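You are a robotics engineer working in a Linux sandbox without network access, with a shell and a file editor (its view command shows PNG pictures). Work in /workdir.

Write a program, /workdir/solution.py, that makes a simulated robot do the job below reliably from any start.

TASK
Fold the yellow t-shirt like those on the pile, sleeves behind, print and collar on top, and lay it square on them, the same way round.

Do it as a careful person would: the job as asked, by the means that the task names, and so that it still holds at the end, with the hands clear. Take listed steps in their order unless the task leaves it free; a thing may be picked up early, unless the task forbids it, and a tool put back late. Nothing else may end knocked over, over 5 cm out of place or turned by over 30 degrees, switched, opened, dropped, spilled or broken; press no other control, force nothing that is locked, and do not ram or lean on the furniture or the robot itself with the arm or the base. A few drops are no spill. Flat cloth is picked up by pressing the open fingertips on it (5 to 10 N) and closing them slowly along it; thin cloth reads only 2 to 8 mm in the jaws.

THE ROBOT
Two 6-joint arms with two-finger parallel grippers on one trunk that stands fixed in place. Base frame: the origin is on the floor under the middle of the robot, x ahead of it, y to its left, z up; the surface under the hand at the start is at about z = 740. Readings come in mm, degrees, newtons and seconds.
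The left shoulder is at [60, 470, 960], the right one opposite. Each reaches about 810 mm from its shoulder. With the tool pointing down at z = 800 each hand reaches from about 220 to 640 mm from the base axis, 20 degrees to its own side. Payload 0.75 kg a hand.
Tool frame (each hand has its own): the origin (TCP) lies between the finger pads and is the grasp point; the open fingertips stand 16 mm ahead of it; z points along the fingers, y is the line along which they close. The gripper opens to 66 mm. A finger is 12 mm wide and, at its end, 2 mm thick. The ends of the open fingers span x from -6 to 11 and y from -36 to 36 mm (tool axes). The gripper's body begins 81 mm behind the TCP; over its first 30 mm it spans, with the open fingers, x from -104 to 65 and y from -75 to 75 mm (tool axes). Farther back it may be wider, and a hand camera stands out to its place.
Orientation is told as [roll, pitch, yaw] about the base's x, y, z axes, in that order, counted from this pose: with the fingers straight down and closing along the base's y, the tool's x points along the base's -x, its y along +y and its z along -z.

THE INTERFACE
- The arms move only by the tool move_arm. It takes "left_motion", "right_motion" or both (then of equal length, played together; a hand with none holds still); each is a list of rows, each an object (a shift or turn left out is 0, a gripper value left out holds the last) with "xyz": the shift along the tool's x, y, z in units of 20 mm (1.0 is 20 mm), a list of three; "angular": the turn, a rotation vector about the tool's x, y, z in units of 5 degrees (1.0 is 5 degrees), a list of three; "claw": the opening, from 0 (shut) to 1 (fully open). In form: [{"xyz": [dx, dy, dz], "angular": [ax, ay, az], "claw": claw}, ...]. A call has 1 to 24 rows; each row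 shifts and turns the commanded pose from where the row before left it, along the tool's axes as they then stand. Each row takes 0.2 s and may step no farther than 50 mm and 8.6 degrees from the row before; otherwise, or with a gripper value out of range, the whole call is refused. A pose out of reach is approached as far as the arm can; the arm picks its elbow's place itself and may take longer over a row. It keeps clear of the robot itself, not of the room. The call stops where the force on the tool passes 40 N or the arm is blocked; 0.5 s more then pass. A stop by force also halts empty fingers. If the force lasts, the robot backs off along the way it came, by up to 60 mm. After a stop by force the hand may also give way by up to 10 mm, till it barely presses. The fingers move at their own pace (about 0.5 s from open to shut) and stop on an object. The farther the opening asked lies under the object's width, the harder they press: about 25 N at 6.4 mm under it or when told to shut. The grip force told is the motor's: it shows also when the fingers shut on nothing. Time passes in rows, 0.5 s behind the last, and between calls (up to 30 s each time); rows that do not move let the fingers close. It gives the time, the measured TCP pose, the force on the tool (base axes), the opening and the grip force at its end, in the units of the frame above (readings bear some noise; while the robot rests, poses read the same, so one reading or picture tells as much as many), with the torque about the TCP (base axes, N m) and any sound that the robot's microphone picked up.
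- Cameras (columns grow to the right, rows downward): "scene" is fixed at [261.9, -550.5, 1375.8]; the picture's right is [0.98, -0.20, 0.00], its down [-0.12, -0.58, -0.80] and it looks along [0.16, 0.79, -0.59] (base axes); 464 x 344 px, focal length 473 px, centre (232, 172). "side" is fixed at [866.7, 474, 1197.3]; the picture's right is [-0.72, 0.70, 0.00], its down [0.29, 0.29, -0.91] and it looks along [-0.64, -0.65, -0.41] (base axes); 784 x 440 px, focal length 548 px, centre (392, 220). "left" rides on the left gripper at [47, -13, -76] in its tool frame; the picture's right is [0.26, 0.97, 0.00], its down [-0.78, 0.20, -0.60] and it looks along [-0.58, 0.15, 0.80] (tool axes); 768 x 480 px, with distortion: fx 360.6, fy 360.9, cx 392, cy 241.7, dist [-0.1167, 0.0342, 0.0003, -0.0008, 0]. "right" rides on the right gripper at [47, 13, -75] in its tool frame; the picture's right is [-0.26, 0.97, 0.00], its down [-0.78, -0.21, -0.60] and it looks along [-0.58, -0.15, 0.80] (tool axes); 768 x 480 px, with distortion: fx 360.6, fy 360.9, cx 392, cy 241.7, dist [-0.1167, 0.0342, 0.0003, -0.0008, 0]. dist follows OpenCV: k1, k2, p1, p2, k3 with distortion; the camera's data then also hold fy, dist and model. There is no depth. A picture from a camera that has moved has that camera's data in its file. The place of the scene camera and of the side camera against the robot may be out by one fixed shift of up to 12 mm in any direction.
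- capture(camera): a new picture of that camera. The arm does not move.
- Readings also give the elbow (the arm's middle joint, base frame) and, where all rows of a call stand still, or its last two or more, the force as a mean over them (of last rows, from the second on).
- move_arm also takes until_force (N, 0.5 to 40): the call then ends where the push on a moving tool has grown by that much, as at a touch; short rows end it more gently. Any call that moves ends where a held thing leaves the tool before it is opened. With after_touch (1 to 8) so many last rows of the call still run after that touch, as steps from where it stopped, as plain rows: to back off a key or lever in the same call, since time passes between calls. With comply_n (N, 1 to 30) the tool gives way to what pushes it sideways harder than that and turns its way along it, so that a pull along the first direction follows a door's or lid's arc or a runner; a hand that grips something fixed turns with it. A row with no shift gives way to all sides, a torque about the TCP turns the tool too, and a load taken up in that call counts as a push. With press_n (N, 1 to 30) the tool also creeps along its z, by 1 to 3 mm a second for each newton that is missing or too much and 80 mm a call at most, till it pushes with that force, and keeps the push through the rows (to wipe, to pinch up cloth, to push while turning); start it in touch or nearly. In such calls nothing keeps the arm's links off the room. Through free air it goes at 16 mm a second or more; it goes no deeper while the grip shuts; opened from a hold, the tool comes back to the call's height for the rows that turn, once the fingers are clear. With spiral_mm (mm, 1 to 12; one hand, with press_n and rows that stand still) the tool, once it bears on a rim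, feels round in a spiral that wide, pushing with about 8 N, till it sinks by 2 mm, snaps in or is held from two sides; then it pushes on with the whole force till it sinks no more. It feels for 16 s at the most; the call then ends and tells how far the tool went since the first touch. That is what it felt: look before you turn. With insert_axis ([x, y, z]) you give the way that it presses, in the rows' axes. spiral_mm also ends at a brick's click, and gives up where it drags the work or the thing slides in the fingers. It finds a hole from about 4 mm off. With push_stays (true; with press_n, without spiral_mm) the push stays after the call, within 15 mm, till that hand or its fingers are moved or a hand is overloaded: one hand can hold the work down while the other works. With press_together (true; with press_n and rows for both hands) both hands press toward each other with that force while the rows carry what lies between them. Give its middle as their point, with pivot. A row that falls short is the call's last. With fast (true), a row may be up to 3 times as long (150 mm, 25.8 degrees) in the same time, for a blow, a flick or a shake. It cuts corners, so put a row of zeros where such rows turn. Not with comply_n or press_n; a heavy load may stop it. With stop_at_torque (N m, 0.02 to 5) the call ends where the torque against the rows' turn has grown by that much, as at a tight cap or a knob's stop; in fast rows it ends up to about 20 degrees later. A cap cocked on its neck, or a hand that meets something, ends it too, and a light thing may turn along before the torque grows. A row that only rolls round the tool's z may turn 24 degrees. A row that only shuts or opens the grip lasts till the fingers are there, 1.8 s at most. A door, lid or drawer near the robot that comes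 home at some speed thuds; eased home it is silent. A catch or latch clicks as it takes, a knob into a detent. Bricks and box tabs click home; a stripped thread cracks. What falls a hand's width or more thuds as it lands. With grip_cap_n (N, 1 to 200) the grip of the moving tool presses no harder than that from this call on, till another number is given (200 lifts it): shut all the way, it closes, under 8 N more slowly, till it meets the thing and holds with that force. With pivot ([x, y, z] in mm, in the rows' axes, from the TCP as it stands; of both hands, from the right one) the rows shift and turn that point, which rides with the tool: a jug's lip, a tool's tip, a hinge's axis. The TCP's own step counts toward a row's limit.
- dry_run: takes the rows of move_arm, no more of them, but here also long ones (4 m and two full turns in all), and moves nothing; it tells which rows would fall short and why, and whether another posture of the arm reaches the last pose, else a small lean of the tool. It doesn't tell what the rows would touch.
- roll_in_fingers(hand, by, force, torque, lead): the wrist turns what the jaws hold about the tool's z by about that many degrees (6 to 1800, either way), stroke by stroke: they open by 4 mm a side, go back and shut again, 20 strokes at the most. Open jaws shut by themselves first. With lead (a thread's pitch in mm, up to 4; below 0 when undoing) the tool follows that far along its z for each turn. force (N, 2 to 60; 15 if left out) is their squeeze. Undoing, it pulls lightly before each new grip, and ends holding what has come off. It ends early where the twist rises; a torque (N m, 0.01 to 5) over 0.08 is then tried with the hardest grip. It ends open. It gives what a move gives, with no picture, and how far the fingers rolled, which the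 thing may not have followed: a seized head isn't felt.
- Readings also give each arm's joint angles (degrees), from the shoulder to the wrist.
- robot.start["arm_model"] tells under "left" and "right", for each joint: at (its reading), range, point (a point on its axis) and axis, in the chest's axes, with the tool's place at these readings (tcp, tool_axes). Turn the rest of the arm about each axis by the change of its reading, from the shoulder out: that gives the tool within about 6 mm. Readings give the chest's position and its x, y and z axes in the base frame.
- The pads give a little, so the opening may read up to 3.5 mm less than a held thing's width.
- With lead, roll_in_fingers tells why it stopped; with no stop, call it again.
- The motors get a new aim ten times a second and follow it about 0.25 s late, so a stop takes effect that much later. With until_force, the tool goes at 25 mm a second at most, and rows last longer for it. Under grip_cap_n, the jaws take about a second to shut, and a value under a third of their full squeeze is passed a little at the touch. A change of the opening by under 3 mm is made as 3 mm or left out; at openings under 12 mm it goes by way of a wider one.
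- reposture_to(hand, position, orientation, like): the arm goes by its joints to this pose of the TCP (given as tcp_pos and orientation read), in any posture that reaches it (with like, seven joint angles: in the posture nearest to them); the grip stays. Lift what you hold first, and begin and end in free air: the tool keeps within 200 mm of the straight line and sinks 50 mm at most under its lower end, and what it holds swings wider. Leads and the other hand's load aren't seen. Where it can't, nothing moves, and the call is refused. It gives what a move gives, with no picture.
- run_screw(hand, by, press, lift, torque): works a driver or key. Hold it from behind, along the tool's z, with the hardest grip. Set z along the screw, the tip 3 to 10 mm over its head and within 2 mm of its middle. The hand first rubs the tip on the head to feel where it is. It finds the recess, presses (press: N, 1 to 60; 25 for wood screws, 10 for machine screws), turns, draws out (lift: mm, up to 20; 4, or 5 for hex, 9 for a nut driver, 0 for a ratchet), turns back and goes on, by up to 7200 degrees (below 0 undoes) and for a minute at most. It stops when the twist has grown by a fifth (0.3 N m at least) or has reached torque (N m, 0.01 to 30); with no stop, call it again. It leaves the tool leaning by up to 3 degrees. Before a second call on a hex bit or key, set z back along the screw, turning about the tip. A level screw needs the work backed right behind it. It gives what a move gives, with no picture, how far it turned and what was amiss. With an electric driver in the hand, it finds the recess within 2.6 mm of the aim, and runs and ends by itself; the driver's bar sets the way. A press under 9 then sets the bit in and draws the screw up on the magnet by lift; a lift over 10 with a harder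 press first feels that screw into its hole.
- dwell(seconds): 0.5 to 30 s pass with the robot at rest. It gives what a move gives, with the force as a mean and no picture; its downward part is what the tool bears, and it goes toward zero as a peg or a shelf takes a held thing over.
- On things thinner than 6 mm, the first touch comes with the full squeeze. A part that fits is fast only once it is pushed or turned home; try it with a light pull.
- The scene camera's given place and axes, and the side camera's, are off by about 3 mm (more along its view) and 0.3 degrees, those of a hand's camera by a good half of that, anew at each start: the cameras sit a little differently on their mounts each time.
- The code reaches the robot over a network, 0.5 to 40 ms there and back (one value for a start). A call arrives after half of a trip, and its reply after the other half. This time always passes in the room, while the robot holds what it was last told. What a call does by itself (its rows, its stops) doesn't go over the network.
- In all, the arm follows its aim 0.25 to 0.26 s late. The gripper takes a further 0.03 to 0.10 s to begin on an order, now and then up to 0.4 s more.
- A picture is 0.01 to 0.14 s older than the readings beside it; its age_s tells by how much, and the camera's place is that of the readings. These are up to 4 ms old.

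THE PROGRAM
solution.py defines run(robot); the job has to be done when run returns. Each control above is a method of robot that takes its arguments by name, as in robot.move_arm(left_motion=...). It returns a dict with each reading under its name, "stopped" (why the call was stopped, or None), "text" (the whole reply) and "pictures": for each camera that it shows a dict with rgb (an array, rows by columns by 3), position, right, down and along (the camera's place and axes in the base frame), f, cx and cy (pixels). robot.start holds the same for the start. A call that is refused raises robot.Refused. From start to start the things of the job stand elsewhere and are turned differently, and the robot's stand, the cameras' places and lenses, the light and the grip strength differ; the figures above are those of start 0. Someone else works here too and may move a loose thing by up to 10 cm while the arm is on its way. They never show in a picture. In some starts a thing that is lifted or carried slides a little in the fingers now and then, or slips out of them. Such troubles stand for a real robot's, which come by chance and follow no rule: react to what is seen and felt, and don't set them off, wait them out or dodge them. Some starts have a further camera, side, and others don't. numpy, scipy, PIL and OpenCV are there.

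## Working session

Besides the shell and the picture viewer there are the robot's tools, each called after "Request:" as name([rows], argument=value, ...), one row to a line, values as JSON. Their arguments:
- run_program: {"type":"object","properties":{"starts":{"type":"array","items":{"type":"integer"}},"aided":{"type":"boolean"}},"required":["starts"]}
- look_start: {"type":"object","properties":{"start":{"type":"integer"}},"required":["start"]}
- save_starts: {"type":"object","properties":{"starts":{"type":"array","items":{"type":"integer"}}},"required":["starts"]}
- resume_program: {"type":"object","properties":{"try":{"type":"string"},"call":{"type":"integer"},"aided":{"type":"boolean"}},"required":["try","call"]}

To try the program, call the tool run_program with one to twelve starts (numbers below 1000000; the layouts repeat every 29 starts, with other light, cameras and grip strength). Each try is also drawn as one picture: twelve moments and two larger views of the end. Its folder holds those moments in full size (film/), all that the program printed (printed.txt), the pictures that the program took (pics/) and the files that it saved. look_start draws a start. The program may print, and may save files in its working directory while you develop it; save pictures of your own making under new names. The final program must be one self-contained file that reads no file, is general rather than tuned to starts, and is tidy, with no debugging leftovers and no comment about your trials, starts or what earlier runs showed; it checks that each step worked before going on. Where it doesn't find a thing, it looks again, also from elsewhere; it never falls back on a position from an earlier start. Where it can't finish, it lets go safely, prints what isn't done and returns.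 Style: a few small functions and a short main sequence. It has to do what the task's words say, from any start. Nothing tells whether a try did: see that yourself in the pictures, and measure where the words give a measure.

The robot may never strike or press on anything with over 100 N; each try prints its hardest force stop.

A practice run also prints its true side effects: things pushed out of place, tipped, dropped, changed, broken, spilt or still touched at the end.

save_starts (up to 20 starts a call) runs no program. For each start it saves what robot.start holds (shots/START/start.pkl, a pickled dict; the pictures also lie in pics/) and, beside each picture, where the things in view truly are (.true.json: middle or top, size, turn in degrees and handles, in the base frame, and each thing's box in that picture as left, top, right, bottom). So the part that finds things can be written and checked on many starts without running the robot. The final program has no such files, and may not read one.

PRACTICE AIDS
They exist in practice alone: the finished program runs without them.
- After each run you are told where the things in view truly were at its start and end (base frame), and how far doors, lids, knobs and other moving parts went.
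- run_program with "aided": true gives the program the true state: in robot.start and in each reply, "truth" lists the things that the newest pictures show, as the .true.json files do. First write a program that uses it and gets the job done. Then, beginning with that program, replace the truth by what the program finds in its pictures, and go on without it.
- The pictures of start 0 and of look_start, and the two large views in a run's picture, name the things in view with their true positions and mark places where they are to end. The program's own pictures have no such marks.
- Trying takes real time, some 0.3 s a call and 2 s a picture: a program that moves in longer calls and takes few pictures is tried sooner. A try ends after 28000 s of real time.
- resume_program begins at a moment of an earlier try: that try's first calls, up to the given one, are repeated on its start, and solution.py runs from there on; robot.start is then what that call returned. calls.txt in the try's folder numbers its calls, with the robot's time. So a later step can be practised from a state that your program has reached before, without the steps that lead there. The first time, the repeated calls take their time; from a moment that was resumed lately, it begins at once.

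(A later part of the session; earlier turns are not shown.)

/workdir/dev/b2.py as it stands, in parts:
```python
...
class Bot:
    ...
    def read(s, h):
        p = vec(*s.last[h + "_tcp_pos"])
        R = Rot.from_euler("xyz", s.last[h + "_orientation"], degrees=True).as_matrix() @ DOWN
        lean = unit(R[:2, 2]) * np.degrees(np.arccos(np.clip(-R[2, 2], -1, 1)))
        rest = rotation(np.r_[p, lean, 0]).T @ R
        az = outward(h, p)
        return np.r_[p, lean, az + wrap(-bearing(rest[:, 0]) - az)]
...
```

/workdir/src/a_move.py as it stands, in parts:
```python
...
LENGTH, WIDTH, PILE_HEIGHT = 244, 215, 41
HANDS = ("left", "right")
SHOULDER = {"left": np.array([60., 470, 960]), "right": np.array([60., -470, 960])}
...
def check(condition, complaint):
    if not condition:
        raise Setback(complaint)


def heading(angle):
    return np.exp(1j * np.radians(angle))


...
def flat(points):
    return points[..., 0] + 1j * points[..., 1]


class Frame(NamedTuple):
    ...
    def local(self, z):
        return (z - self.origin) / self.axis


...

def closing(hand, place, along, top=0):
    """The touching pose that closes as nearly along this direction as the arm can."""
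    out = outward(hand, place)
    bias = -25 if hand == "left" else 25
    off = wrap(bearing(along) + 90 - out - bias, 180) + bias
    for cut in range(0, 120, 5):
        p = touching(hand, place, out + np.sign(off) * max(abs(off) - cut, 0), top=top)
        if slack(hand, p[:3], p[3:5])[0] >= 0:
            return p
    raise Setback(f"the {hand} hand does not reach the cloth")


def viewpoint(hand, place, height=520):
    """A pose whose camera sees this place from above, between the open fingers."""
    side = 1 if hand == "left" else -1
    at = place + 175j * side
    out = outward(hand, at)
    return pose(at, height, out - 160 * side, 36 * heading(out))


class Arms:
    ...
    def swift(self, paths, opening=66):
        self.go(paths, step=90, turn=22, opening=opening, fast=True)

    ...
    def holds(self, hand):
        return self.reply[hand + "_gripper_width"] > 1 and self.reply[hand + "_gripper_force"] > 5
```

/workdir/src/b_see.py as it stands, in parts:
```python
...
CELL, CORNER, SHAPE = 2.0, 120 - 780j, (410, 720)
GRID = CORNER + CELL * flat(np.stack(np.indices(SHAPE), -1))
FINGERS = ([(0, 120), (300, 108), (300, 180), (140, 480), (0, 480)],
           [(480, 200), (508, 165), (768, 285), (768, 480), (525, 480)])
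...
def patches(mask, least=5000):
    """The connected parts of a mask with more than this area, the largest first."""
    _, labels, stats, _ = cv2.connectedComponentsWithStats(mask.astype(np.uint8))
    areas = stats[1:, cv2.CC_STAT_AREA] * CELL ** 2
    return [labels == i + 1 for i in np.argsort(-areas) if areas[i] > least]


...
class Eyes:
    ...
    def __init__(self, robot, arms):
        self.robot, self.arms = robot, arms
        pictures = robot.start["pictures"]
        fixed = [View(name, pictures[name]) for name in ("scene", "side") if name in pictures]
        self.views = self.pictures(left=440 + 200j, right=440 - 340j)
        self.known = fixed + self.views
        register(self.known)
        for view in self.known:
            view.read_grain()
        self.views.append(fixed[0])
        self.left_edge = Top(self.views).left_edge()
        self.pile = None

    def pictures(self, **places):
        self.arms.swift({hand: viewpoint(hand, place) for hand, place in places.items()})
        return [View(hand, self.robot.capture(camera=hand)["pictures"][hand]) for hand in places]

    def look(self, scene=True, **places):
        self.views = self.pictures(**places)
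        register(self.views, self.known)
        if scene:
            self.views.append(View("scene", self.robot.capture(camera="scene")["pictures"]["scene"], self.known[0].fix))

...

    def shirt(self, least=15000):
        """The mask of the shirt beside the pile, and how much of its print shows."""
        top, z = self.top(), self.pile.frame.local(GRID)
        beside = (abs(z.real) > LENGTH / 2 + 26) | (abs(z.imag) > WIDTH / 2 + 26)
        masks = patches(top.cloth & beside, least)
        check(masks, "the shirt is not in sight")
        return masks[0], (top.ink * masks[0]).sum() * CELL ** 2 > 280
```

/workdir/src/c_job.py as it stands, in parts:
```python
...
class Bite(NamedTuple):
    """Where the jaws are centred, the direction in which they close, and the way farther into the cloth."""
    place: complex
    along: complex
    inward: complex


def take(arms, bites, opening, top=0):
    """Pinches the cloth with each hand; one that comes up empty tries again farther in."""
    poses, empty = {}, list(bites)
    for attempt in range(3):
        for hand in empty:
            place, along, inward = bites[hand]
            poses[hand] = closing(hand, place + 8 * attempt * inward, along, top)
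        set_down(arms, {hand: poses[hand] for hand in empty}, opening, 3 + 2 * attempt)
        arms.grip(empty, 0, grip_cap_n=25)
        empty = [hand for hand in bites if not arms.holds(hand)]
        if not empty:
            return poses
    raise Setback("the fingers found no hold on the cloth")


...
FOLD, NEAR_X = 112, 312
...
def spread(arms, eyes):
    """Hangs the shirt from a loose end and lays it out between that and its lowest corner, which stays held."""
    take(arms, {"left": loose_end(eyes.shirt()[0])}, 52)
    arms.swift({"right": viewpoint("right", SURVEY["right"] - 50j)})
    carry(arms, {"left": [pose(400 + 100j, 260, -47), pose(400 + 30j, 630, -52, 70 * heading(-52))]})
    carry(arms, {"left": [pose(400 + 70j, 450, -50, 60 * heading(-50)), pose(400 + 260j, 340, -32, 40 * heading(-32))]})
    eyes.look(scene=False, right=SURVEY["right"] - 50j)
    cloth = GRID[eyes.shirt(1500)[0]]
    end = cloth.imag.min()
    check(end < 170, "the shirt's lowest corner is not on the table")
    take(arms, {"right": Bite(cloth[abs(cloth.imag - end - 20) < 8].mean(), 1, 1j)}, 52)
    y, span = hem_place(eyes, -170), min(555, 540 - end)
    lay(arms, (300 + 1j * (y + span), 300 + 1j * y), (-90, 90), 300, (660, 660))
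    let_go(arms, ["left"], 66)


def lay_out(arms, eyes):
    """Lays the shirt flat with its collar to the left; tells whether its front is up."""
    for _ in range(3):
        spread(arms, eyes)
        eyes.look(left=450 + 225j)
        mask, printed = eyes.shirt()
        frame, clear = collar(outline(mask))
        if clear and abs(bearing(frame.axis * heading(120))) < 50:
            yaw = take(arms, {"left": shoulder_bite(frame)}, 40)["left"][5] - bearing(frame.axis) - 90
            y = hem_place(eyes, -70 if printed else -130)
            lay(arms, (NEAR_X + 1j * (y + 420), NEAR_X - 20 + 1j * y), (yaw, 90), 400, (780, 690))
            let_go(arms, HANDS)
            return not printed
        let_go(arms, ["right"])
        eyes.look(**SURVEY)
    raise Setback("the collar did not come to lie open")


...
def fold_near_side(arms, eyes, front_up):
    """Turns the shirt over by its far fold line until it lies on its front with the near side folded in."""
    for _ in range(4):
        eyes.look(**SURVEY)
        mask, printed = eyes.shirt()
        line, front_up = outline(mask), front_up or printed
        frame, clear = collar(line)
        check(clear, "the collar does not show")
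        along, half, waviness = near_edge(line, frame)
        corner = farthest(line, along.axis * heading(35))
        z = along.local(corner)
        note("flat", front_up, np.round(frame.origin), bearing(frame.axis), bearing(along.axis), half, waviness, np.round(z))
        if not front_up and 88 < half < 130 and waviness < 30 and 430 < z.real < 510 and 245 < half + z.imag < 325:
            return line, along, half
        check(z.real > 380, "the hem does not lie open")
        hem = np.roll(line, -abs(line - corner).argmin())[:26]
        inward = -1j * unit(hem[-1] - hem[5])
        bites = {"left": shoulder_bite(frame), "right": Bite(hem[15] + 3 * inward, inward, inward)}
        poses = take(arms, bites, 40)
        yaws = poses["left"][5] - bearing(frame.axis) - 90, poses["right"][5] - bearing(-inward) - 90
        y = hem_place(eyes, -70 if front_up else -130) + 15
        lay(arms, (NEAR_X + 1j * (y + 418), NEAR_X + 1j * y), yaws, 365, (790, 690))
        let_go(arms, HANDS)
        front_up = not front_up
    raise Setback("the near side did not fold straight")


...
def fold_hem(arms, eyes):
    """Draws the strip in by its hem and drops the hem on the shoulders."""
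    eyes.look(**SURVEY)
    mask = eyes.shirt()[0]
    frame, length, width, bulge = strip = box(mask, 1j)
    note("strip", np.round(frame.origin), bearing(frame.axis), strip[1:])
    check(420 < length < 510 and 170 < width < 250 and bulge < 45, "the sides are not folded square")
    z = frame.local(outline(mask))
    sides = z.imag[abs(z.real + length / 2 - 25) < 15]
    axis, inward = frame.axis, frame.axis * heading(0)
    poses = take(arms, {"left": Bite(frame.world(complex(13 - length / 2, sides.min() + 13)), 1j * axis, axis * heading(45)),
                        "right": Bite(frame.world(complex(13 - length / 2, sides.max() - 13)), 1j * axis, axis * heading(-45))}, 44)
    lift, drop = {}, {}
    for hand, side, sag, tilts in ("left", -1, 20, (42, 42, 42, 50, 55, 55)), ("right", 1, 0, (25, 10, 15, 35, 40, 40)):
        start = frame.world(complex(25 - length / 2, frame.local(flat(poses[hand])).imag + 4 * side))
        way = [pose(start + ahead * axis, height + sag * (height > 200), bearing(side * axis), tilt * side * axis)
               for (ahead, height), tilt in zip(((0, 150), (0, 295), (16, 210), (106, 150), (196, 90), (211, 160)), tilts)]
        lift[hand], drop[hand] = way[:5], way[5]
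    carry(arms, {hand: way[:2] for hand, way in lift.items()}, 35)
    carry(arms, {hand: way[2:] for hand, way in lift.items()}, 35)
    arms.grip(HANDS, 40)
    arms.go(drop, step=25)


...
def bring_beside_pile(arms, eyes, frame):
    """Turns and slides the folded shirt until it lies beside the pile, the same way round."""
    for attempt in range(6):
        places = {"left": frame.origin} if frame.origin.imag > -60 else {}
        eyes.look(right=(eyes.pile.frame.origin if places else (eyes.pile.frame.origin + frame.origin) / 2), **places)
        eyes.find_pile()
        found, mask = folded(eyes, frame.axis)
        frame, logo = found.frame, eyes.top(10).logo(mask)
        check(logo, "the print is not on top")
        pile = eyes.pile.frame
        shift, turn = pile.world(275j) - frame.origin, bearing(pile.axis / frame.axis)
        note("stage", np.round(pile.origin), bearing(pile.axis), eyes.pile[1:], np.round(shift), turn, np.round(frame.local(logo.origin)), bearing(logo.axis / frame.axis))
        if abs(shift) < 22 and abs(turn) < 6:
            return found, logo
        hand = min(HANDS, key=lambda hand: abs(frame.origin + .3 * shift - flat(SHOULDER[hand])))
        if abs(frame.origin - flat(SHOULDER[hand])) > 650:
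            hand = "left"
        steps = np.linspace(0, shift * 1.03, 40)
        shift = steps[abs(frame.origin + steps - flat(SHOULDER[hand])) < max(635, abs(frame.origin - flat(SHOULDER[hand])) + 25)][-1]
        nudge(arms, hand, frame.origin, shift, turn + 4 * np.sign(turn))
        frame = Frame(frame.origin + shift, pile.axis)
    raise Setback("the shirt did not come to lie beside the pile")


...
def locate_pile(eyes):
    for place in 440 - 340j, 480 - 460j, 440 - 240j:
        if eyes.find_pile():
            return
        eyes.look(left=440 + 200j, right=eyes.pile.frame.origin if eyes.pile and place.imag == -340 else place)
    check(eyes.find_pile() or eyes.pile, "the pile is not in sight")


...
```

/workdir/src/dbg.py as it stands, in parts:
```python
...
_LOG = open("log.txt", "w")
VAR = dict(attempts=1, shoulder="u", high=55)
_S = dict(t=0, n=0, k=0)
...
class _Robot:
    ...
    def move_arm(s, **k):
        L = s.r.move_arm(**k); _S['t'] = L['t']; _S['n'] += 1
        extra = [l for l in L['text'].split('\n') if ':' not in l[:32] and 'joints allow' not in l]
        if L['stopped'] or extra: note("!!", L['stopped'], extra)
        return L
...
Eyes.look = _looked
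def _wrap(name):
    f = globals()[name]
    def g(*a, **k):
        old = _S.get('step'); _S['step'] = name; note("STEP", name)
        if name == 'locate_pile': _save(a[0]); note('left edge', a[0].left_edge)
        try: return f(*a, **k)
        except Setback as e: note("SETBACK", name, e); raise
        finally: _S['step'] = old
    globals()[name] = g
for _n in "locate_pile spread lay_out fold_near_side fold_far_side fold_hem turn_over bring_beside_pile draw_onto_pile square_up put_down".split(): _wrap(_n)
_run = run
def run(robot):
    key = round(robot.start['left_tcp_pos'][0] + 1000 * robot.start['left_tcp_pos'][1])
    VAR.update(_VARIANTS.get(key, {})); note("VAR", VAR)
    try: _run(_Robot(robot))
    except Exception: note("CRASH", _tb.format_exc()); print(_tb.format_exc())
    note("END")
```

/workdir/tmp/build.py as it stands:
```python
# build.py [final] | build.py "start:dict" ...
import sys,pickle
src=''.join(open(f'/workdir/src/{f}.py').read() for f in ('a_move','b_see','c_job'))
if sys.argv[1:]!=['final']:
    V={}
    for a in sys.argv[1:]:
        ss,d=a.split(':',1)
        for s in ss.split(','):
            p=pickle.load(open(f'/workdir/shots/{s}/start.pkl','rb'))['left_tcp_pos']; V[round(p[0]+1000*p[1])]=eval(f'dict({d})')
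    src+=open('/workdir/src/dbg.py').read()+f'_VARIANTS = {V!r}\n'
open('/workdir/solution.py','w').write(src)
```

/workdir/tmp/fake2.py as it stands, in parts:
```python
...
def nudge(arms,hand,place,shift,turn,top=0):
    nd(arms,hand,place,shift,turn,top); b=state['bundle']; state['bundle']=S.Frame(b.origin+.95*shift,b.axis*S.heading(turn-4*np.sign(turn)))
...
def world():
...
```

View /workdir/tmp/a.png

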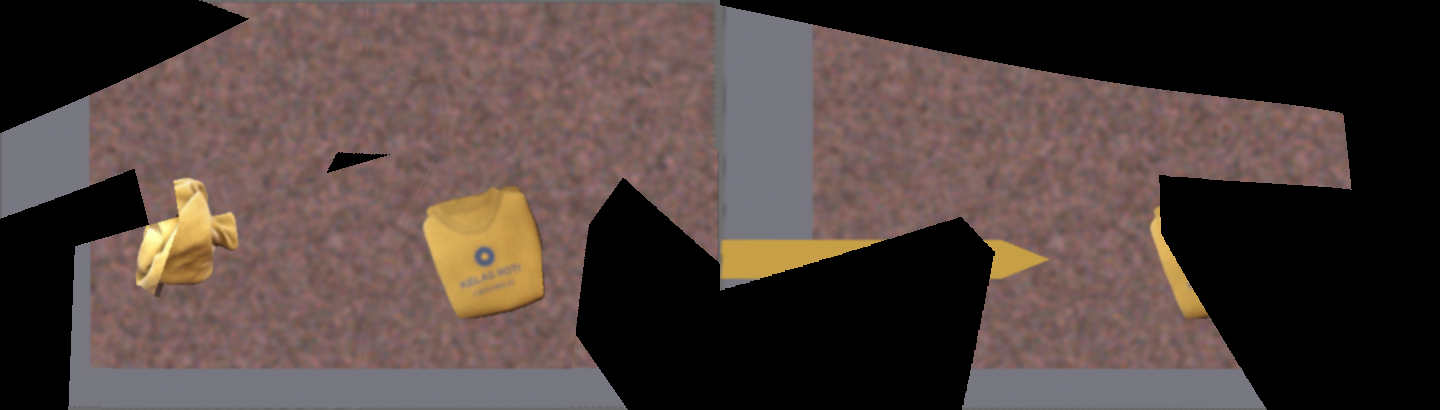

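```bash
cd /workdir; python3 - <<'E'
p='src/b_see.py'; s=open(p).read()
a=s.index('    def shirt(self')
s=s[:a]+'''    def loose_cloth(self, top, least):
        """The patches of cloth beside the pile."""
        z = self.pile.frame.local(GRID)
        masks = patches(top.cloth & ((abs(z.real) > LENGTH / 2 + 26) | (abs(z.imag) > WIDTH / 2 + 26)), least)
        check(masks, "the shirt is not in sight")
        return masks

    def shirt(self):
        """The mask of the shirt on the table, and whether its print shows."""
        top = self.top()
        mask = self.loose_cloth(top, 12000)[0]
        return mask, (top.ink * mask).sum() * CELL ** 2 > 280

'''
s=s.replace("left=440 + 200j, right=440 - 340j","left=440 + 240j, right=440 - 340j")
open(p,'w').write(s)
p='src/c_job.py'; s=open(p).read()
s=s.replace('SURVEY["right"] - 50j','SURVEY["right"]').replace("GRID[eyes.shirt(1500)[0]]","GRID[np.any(eyes.loose_cloth(eyes.top(), 1500), 0)]").replace("eyes.look(left=440 + 200j,","eyes.look(left=440 + 240j,")
open(p,'w').write(s)
p='src/dbg.py'; s=open(p).read()
s=s.replace("if ':' not in l[:32] and","if l and ':' not in l[:32] and")
open(p,'w').write(s)
E
python3 tmp/build.py; rm tmp/f/*; python3 tmp/fake2.py 24 432-327j 15; grep -v "LOOK" tmp/f/log.txt | sed 's/ err .*//; s/  */ /g' | cut -c1-150 | awk '/ \. /{k=$4; gsub(/\./,""); if(last[k]==$5$6$7$8) next; printf "%s ", $0; n++; if(n%3==0) print ""; next}{print "\n"$0}' | grep -v '^$'
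```

```text
The shirt lies folded on the pile.
0s #0 VAR {'attempts': 1, 'shoulder': 'u', 'high': 55}
2s #1  left 8 [ 440 415 1260 36 -5 -168] 2s #1  right 8 [ 440 -515 1260 36 -4 153] 
2s #3 STEP locate_pile
2s #3 left edge 480.0
2s #3 STEP lay_out
2s #3 STEP spread
4s #4  left 6 [ 453 202 846 0 0 -111] 
5s #5  left 2 [ 453 202 784 0 0 -111] 6s #6  left 2 [ 453 202 753 0 0 -111] 7s #7  left 1 [ 453 202 753 0 0 -111] 
9s #8  right 4 [ 430 -200 1260 29 21 196] 13s #9  left 19 [ 400 30 1370 45 -57 -52] 15s #10  left 9 [ 400 260 1080 34 -21 -32] 
16s #11  right 1 [ 430 -200 1260 29 21 196] 18s #13  right 6 [420 27 847 1 9 90] 18s #14  right 2 [420 27 785 0 8 90] 
19s #15  right 2 [420 27 754 0 8 90] 21s #16  right 1 [420 27 754 0 8 90] 25s #17  left 19 [ 660 396 1085 28 -1 -90] 
25s #17  right 19 [ 660 -140 1085 45 18 90] 28s #18  left 12 [300 396 764 30 0 -90] 28s #18  right 12 [ 300 -140 764 30 0 90] 
29s #19  left 1 [300 396 764 30 0 -90] 
29s #19 !! path left [296.2 395.8 776.5 30. 0. -90. ] 120.3 [175.8 291.8 809.1]
29s #19 !! path left [292.5 395.8 789. 30. 0. -90. ] 130.2 [172. 291.8 821.6]
30s #20  left 4 [292 396 862 30 0 -90] 32s #21  left 5 [ 450 400 1260 35 -6 -170] 
34s #24  left 6 [534 238 846 0 0 -44] 34s #25  left 2 [534 238 784 0 0 -44] 35s #26  left 2 [534 238 753 0 0 -44] 
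37s #27  left 1 [534 238 753 0 0 -44] 42s #28  left 20 [ 780 290 1185 83 -19 0] 42s #28  right 20 [ 690 -130 1185 67 32 90] 
42s #28 !! path right [ 292. -130. 764. 30. -0. 90.] 76.3 [ 171.5 -195. 796.6]
46s #29  left 18 [312 290 764 30 0 0] 46s #29  right 18 [ 292 -130 764 30 0 90] 
46s #29 !! path right [ 292. -130. 764. 30. -0. 90.] 76.3 [ 171.5 -195. 796.6]
46s #30  left 1 [312 290 764 30 0 0] 
46s #30  right 1 [ 292 -130 764 30 0 90] 
46s #30 !! path right [ 288.2 -130. 776.5 30. -0. 90. ] 80.6 [ 167.8 -195. 809.1]
46s #30 !! path right [ 284.5 -130. 789. 30. -0. 90. ] 84.9 [ 164. -195. 821.6]
48s #31  left 4 [304 290 862 30 0 0] 48s #31  right 4 [ 284 -130 862 30 0 90] 
48s #31 STEP fold_near_side
50s #32  left 8 [ 450 450 1260 36 -2 -163] 50s #32  right 8 [ 430 -200 1260 29 21 196] 
50s #35 flat True (414+348j) -85.0 -91.9 118.1 9.1 (463+155j)
52s #36  left 10 [533 330 846 0 0 5] 
52s #36  right 10 [ 498 -117 846 0 0 1] 53s #37  left 2 [533 330 784 0 0 5] 53s #37  right 2 [ 498 -117 784 0 0 1] 
54s #38  left 2 [533 330 753 0 0 5] 54s #38  right 2 [ 498 -117 753 0 0 1] 56s #39  left 1 [533 330 753 0 0 5] 
56s #39  right 1 [ 498 -117 753 0 0 1] 60s #40  left 17 [ 790 363 1150 75 -10 0] 60s #40  right 17 [ 690 -55 1150 72 43 0] 
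64s #41  left 17 [312 363 764 30 0 0] 64s #41  right 17 [312 -55 764 30 0 0] 64s #42  left 1 [312 363 764 30 0 0] 
64s #42  right 1 [312 -55 764 30 0 0] 66s #43  left 4 [304 363 862 30 0 0] 66s #43  right 4 [304 -55 862 30 0 0] 
68s #44  left 9 [ 450 450 1260 36 -2 -163] 68s #44  right 9 [ 430 -200 1260 29 21 196] 
68s #47 flat True (414+348j) -85.0 -91.9 118.1 9.1 (463+155j)
70s #48  left 10 [533 330 846 0 0 5] 
70s #48  right 10 [ 498 -117 846 0 0 1] 71s #49  left 2 [533 330 784 0 0 5] 71s #49  right 2 [ 498 -117 784 0 0 1] 
72s #50  left 2 [533 330 753 0 0 5] 72s #50  right 2 [ 498 -117 753 0 0 1] 74s #51  left 1 [533 330 753 0 0 5] 
74s #51  right 1 [ 498 -117 753 0 0 1] 78s #52  left 17 [ 790 363 1150 75 -10 0] 78s #52  right 17 [ 690 -55 1150 72 43 0] 
82s #53  left 17 [312 363 764 30 0 0] 82s #53  right 17 [312 -55 764 30 0 0] 82s #54  left 1 [312 363 764 30 0 0] 
82s #54  right 1 [312 -55 764 30 0 0] 84s #55  left 4 [304 363 862 30 0 0] 84s #55  right 4 [304 -55 862 30 0 0] 
86s #56  left 9 [ 450 450 1260 36 -2 -163] 86s #56  right 9 [ 430 -200 1260 29 21 196] 
86s #59 flat False (410+421j) -89.2 -89.4 91.0 6.7 (481+183j)
86s #59 STEP fold_far_side
88s #60  left 7 [667 299 849 7 -25 -74] 
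88s #60  right 7 [591 -54 849 18 19 46] 89s #61  left 2 [667 299 787 7 -25 -74] 89s #61  right 2 [591 -54 787 18 19 46] 
90s #62  left 2 [667 299 756 7 -25 -74] 90s #62  right 2 [591 -54 756 18 19 46] 91s #63  left 1 [667 299 756 7 -25 -74] 
91s #63  right 1 [591 -54 756 18 19 46] 94s #64  left 12 [407 291 795 45 1 -90] 94s #64  right 12 [466 -44 768 45 1 90] 
95s #65  left 1 [407 291 795 45 1 -90] 95s #65  right 1 [466 -44 768 45 1 90] 96s #66  left 4 [389 290 898 45 1 -90] 
96s #66  right 4 [448 -44 871 45 1 90] 
96s #66 STEP fold_hem
98s #67  left 5 [ 450 450 1260 36 -2 -163] 98s #67  right 5 [ 430 -200 1260 29 21 196] 
98s #70 strip (426+178j) 90.7 (472.5 203.0 5.8)
100s #71  left 8 [517 -37 849 4 -44 -84] 100s #71  right 8 [337 -41 846 0 0 91] 101s #72  left 2 [517 -37 787 4 -44 -84] 
101s #72  right 2 [337 -41 784 0 0 91] 102s #73  left 2 [517 -37 756 5 -44 -84] 102s #73  right 2 [337 -41 753 0 0 91] 
103s #74  left 1 [517 -37 756 5 -44 -84] 103s #74  right 1 [337 -41 753 0 0 91] 106s #75  left 9 [ 521 -32 1055 13 -48 -89] 
106s #75  right 9 [ 333 -34 1035 -0 10 91] 108s #76  left 11 [519 164 830 1 -55 -89] 108s #76  right 11 [331 161 830 -0 40 91] 
109s #77  left 1 [519 164 830 1 -55 -89] 109s #77  right 1 [331 161 830 -0 40 91] 110s #78  left 3 [519 179 900 1 -55 -89] 
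110s #78  right 3 [330 176 900 -0 40 91] 
110s #78 STEP turn_over
112s #79  left 6 [ 430 305 1260 33 -15 -184] 
112s #81 bundle (418+121j) 87.8 (219.8 223.6 30.7)
112s #81 !! close [ 423.9 147.1 1030. ] [330.4 176.5 900. ] 146.0
112s #81 !! close [422.7 115.5 984. ] [330.4 176.5 900. ] 107.5
112s #81 !! close [421.5 83.9 938. ] [330.4 176.5 900. ] 90.3
112s #81 !! close [420.3 52.3 892. ] [330.4 176.5 900. ] 85.3
112s #81 !! close [419. 20.7 846. ] [330.4 176.5 900. ] 91.6
114s #82  left 9 [419 21 846 0 0 -2] 
114s #82 !! close [419. 20.7 815. ] [330.4 176.5 900. ] 99.0
114s #82 !! close [419. 20.7 784. ] [330.4 176.5 900. ] 114.6
115s #83  left 2 [419 21 784 0 0 -2] 
115s #83 !! close [419. 20.7 768.5] [330.4 176.5 900. ] 124.5
115s #83 !! close [419. 20.7 753. ] [330.4 176.5 900. ] 130.7
116s #84  left 2 [419 21 753 0 0 -2] 
116s #84 !! close [419. 20.7 753. ] [330.4 176.5 900. ] 130.7
118s #85  left 1 [419 21 753 0 0 -2] 
118s #85 !! close [416.2 10.8 781.5] [330.4 176.5 900. ] 116.7
118s #85 !! close [413.3 0.9 810. ] [330.4 176.5 900. ] 103.4
118s #85 !! close [412.7 -15.7 836.7] [330.4 176.5 900. ] 94.3
118s #85 !! close [412. -32.4 863.3] [330.4 176.5 900. ] 86.4
118s #85 !! close [411.4 -49.1 890. ] [330.4 176.5 900. ] 86.5
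118s #85 !! close [412.4 -22.4 896.7] [330.4 176.5 900. ] 93.6
118s #85 !! close [413.4 4.2 903.3] [330.4 176.5 900. ] 97.9
118s #85 !! close [414.4 30.9 910. ] [330.4 176.5 900. ] 96.8
118s #85 !! close [415.5 58.4 910. ] [330.4 176.5 900. ] 97.3
118s #85 !! close [416.5 85.9 910. ] [330.4 176.5 900. ] 91.2
118s #85 !! close [417.5 113.3 910. ] [330.4 176.5 900. ] 95.5
118s #85 !! close [418.6 140.8 910. ] [330.4 176.5 900. ] 109.1
118s #85 !! close [419.6 169.1 903.3] [330.4 176.5 900. ] 127.7
118s #85 !! close [420.7 197.4 896.7] [330.4 176.5 900. ] 150.7
122s #86  left 21 [426 346 780 -1 -30 -2] 123s #87  left 1 [426 346 780 -1 -30 -2] 124s #88  left 4 [427 361 891 -1 -30 -2] 
124s #88 STEP bring_beside_pile
127s #89  right 9 [ 433 -501 1260 36 -3 155] 127s #89  left 9 [ 422 406 1260 35 -6 -170] 
127s #92 bundle (409+224j) -84.7 (228.7 203.5 2.1)
127s #92 stage (433-326j) 15.9 (231.0 205.6 1.9) (-52-286j) 100.6 (-5+8j) 2.1
128s #93  left 5 [ 409 224 849 -4 -17 -103] 
129s #94  left 2 [ 409 224 787 -4 -17 -103] 130s #95  left 2 [ 409 224 759 -4 -17 -103] 134s #96  left 18 [356 -70 759 17 0 2] 
135s #97  left 2 [356 -70 839 17 0 2] 136s #98  right 2 [ 394 -373 1260 35 10 176] 
136s #100 bundle (360-55j) 16.5 (227.6 202.0 1.7)
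136s #100 stage (433-326j) 15.9 (231.0 205.6 1.9) (-2-6j) -0.6 (-4+4j) 1.9
136s #100 STEP draw_onto_pile
136s #100 !! close [355.8 -69.9 838.5] [ 391.3 -199.2 949.5] 156.1
136s #100 !! close [355.8 -69.9 838.5] [ 390.8 -170.3 897.7] 132.6
136s #100 !! close [355.8 -69.9 838.5] [ 390.4 -141.3 846. ] 95.6
138s #101  right 8 [ 390 -141 846 0 0 16] 
138s #101 !! close [355.8 -69.9 838.5] [ 390.4 -141.3 815. ] 96.8
138s #101 !! close [355.8 -69.9 838.5] [ 390.4 -141.3 784. ] 107.4
139s #102  right 2 [ 390 -141 784 0 0 16] 
139s #102 !! close [355.8 -69.9 838.5] [ 390.4 -141.3 768.5] 102.6
139s #102 !! close [355.8 -69.9 838.5] [ 390.4 -141.3 753. ] 97.8
140s #103  right 2 [ 390 -141 753 0 0 16] 
140s #103 !! close [355.8 -69.9 838.5] [ 390.4 -141.3 753. ] 97.8
141s #104  right 1 [ 390 -141 753 0 0 16] 
141s #104 !! close [355.8 -69.9 838.5] [ 390.7 -154.7 778.7] 116.5
141s #104 !! close [355.8 -69.9 838.5] [ 391.1 -168.2 804.3] 120.6
141s #104 !! close [355.8 -69.9 838.5] [ 391.5 -181.6 830. ] 128.6
141s #104 !! close [355.8 -69.9 838.5] [ 395.6 -196. 855. ] 144.6
141s #104 !! close [355.8 -69.9 838.5] [ 399.7 -210.4 880. ] 164.3
144s #105  right 13 [ 458 -415 815 0 0 16] 145s #106  right 1 [ 458 -415 815 0 0 16] 146s #107  right 4 [ 458 -415 930 0 0 16] 
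146s #107 STEP square_up
148s #108  right 7 [ 433 -501 1260 36 -3 155] 
148s #110 on pile (5+12j) 6.0
150s #111  right 7 [ 439 -311 887 0 0 26] 151s #112  right 2 [ 439 -311 825 0 0 26] 
152s #113  right 2 [ 439 -311 797 0 0 26] 153s #114  right 3 [ 437 -329 797 0 0 18] 154s #115  right 2 [ 437 -329 877 0 0 18] 
156s #116  right 7 [ 433 -501 1260 36 -3 155] 
156s #118 on pile (-1-4j) 2.1
156s #118 END
```

```bash
cd /workdir; python3 - <<'E'
p='src/b_see.py'; s=open(p).read()
s=s.replace('''        self.arms.swift({hand: viewpoint(hand, place) for hand, place in places.items()})
''','''        """Pictures of these places; any other empty hand gets out of the way."""
        idle = {hand: place for hand, place in ASIDE.items() if not self.arms.holds(hand)}
        self.arms.swift({hand: viewpoint(hand, place) for hand, place in {**idle, **places}.items()})
''').replace("self.pictures(left=440 + 240j, right=440 - 340j)","self.pictures(**ASIDE)")
s=s.replace('''FINGERS = (''','''ASIDE = {"left": 440 + 250j, "right": 440 - 340j}
FINGERS = (''')
open(p,'w').write(s)
p='src/a_move.py'; s=open(p).read()
s=s.replace("def closing(hand, place, along, top=0):","def closing(hand, place, along, tilt=0, top=0):").replace("max(abs(off) - cut, 0), top=top)","max(abs(off) - cut, 0), tilt, top)")
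open(p,'w').write(s)
p='src/c_job.py'; s=open(p).read()
s=s.replace("    inward: complex\n","    inward: complex\n    tilt: float = 0\n").replace("place, along, inward = bites[hand]","place, along, inward, tilt = bites[hand]").replace("inward, along, top)","inward, along, tilt, top)")
s=s.replace("1j * axis, axis * heading(45)),","1j * axis, axis * heading(45), 44),").replace("1j * axis, axis * heading(-45))}","1j * axis, axis * heading(-45), 35)}")
s=s.replace("(300 + 1j * (y + span), 300 + 1j * y)","(NEAR_X + 1j * (y + span), NEAR_X + 1j * y)").replace("(NEAR_X + 1j * (y + 420), NEAR_X - 20 + 1j * y)","(NEAR_X + 20 + 1j * (y + 420), NEAR_X + 1j * y)")
s=s.replace("    axis, inward = frame.axis, frame.axis * heading(0)\n","    axis = frame.axis\n").replace("eyes.look(left=440 + 240j,","eyes.look(left=ASIDE['left'],")
open(p,'w').write(s)
p='src/dbg.py'; s=open(p).read()
s=s.replace("attempts=1,","attempts=3, until=120,")
s=s.replace("        finally: _S['step'] = old\n","        finally:\n            _S['step'] = old\n            if name == 'put_down' and _S['t'] > VAR['until']: raise _Enough\n").replace("def _wrap(name):","class _Enough(Exception): pass\ndef _wrap(name):").replace("    except Exception: note","    except _Enough: pass\n    except Exception: note")
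open(p,'w').write(s)
E
python3 tmp/build.py; for a in "24 432-327j 15" "14 513-432j -20" "14 416-482j 30" "24 390-218j -7" "14 583-320j 12"; do rm tmp/f/*; python3 tmp/fake2.py $a; grep "!!\|CRASH\|SETB\|stage\|END\|Error" tmp/f/log.txt | cut -c1-130 | head -12; done
```

```text
The shirt lies folded on the pile.
127s #92 stage (433-326j) 16.0 (231.1 205.6 1.9) (-52-286j) 100.7 (-5+8j) 2.3
137s #100 stage (433-326j) 16.0 (231.1 205.6 1.9) (-2-6j) -0.6 (-4+4j) 1.8
157s #118 END
Setback: the near side did not fold straight
120s #79 SETBACK fold_near_side the near side did not fold straight
128s #85 END
Setback: the near side did not fold straight
121s #83 SETBACK fold_near_side the near side did not fold straight
129s #89 END
The shirt lies folded on the pile.
128s #92 stage (390-217j) -6.1 (230.9 205.7 1.7) (11-168j) 78.6 (-6+8j) 2.1
138s #101 stage (390-217j) -6.3 (230.6 205.7 1.7) (-1-3j) -0.7 (-4+9j) 2.1
159s #119 END
Setback: the near side did not fold straight
120s #79 SETBACK fold_near_side the near side did not fold straight
128s #85 END
```

```bash
cd /workdir; grep flat tmp/f/log.txt; sed -i 's/88 < half < 130/80 < half < 130/' src/c_job.py; python3 tmp/build.py; for a in "24 513-432j -20" "24 416-482j 30" "14 583-320j 12"; do rm tmp/f/*; python3 tmp/fake2.py $a; grep "!!\|CRASH\|SETB\|stage\|END\|Error" tmp/f/log.txt | cut -c1-130 | head -12; done
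python3 tmp/build.py "0,9,16:shoulder='u',high=55" "1,11,17:shoulder='u',high=80" "2,13,22:shoulder='v',high=55" "19,23,25:shoulder='v',high=80"
```

```text
50s #35 flat True (417+290j) -95.0 -92.8 130.0 16.1 (457+107j)
68s #47 flat True (417+290j) -95.0 -92.8 130.0 16.1 (457+107j)
86s #59 flat False (413+414j) -88.8 -89.6 85.1 14.4 (474+185j)
104s #71 flat True (413+414j) -88.8 -89.6 85.1 14.4 (474+185j)
The shirt lies folded on the pile.
126s #92 stage (513-431j) -19.1 (230.7 205.1 1.7) (194-395j) 65.6 (-6+8j) 2.3
136s #101 stage (513-431j) -19.0 (230.8 205.2 1.7) (100-206j) -0.4 (-5+9j) 2.2
143s #110 stage (513-431j) -19.0 (230.8 205.2 1.7) (90-185j) 0.0 (-5+9j) 2.1
151s #119 stage (513-431j) -19.0 (230.8 205.2 1.7) (81-167j) -0.1 (-5+9j) 2.4
159s #128 stage (513-431j) -19.0 (230.8 205.1 1.7) (71-146j) 0.0 (-5+9j) 2.3
168s #136 stage (513-431j) -19.0 (230.8 205.1 1.7) (2-4j) 1.2 (-3+7j) 3.0
188s #154 END
The shirt lies folded on the pile.
127s #96 stage (417-480j) 30.9 (230.6 205.6 1.9) (-133-469j) 115.5 (-6+8j) 2.3
136s #100   !! path left [ 306.  -110.8  799.    45.6   -0.1    5.9] 0.1 [ 176.1 -191.9  803.8]
138s #104 stage (417-480j) 30.9 (230.6 205.6 1.9) (-44-151j) -0.2 (-5+4j) 2.5
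147s #112 stage (422-480j) 32.8 (225.5 204.4 5.5) (-5-8j) 1.6 (-6+4j) 2.3
166s #130 END
The shirt lies folded on the pile.
104s #74   !! close [494. -40. 989.] [343.1 -38.8 977. ] 173.9
104s #74   !! close [ 494.  -40. 1022.] [ 343.1  -38.8 1006. ] 168.6
104s #74   !! close [ 494.  -40. 1055.] [ 343.1  -38.8 1035. ] 163.2
106s #75   !! close [ 494.   -34.7 1026.7] [ 343.1  -33.5 1006.7] 167.7
106s #75   !! close [494.1 -29.4 998.3] [343.2 -28.1 978.3] 172.5
106s #75   !! close [494.1 -24.  970. ] [343.2 -22.8 950. ] 174.8
128s #92 stage (584-319j) 13.2 (231.1 205.4 1.8) (112-275j) 97.7 (-6+7j) 2.2
139s #101 stage (584-319j) 13.2 (231.1 205.4 1.8) (29-75j) -0.3 (-4+9j) 1.8
146s #110 stage (584-319j) 13.2 (231.1 205.4 1.8) (20-52j) -0.1 (-3+9j) 1.3
154s #119 stage (584-319j) 13.2 (231.0 205.4 1.8) -1j -0.1 (-3+9j) 1.1
174s #137 END
```

```bash
cd /workdir; python3 - <<'E'
p='src/c_job.py'; s=open(p).read()
a=s.index("        hand = min(HANDS, key=lambda hand: abs(frame.origin + .3"); b=s.index("        nudge(arms, hand, frame.origin, shift, turn + 4")
s=s[:a]+'''        need = {hand: abs(frame.origin + np.array([0, shift]) - flat(SHOULDER[hand])).max() for hand in HANDS}
        hand = min(HANDS, key=need.get)
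        if need[hand] > (615 if abs(turn) > 30 else 670):
            hand, z = min(HANDS, key=lambda hand: abs(frame.origin - flat(SHOULDER[hand]))), pile.local(415 + 0j)
            shift = pile.world(complex(z.real, max(z.imag, 275))) - frame.origin
'''+s[b:]
s=s.replace("(25, 10, 15, 35, 40, 40)","(30, 25, 25, 35, 40, 40)")
open(p,'w').write(s)
E
python3 tmp/build.py; for a in "24 513-432j -20" "24 416-482j 30" "24 409-280j -19" "24 492-262j 32"; do rm tmp/f/*; python3 tmp/fake2.py $a; grep "!!\|CRASH\|SETB\|stage\|END\|Error" tmp/f/log.txt | cut -c1-130 | head -12; done
python3 tmp/build.py "0,9,16:shoulder='u',high=55" "1,11,17:shoulder='u',high=80" "2,13,22:shoulder='v',high=55" "19,23,25:shoulder='v',high=80"
```

```text
The shirt lies folded on the pile.
126s #92 stage (513-431j) -19.1 (230.7 205.1 1.7) (194-395j) 65.6 (-6+8j) 2.3
136s #101 stage (513-431j) -19.0 (230.7 205.2 1.7) (187-181j) -0.6 (-4+9j) 2.2
146s #109 stage (513-431j) -19.0 (230.7 205.2 1.7) (10-10j) 1.4 (-3+7j) 3.2
167s #127 END
The shirt lies folded on the pile.
127s #96 stage (417-480j) 30.9 (230.6 205.6 1.9) (-133-469j) 115.5 (-6+8j) 2.3
139s #105 stage (417-480j) 30.8 (230.7 205.7 1.8) (-141-255j) -0.5 (-3+9j) 2.1
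143s #108   !! path right [ 278.7 -241.2  756.6    2.     2.3   48.7] 95.5 [ 175.7 -343.9  834. ]
149s #113 stage (422-480j) 32.9 (224.2 204.5 6.2) (-10-19j) 2.0 (-6+4j) 2.2
168s #131 END
The shirt lies folded on the pile.
127s #92 stage (409-279j) -18.1 (231.3 205.5 1.7) (85-242j) 66.6 (-5+7j) 2.3
136s #101 stage (409-279j) -18.1 (231.3 205.2 1.8) (76-35j) -0.5 (-5+9j) 2.1
144s #110 stage (409-279j) -18.1 (231.3 205.4 1.8) (4-2j) 0.0 (-4+9j) 2.2
165s #128 END
The shirt lies folded on the pile.
127s #92 stage (493-261j) 32.8 (230.9 205.9 1.7) (-65-254j) 117.4 (-5+8j) 2.2
139s #101 stage (493-261j) 32.8 (230.8 205.7 1.9) (-5-12j) -0.5 (-3+9j) 2.2
159s #119 END
```

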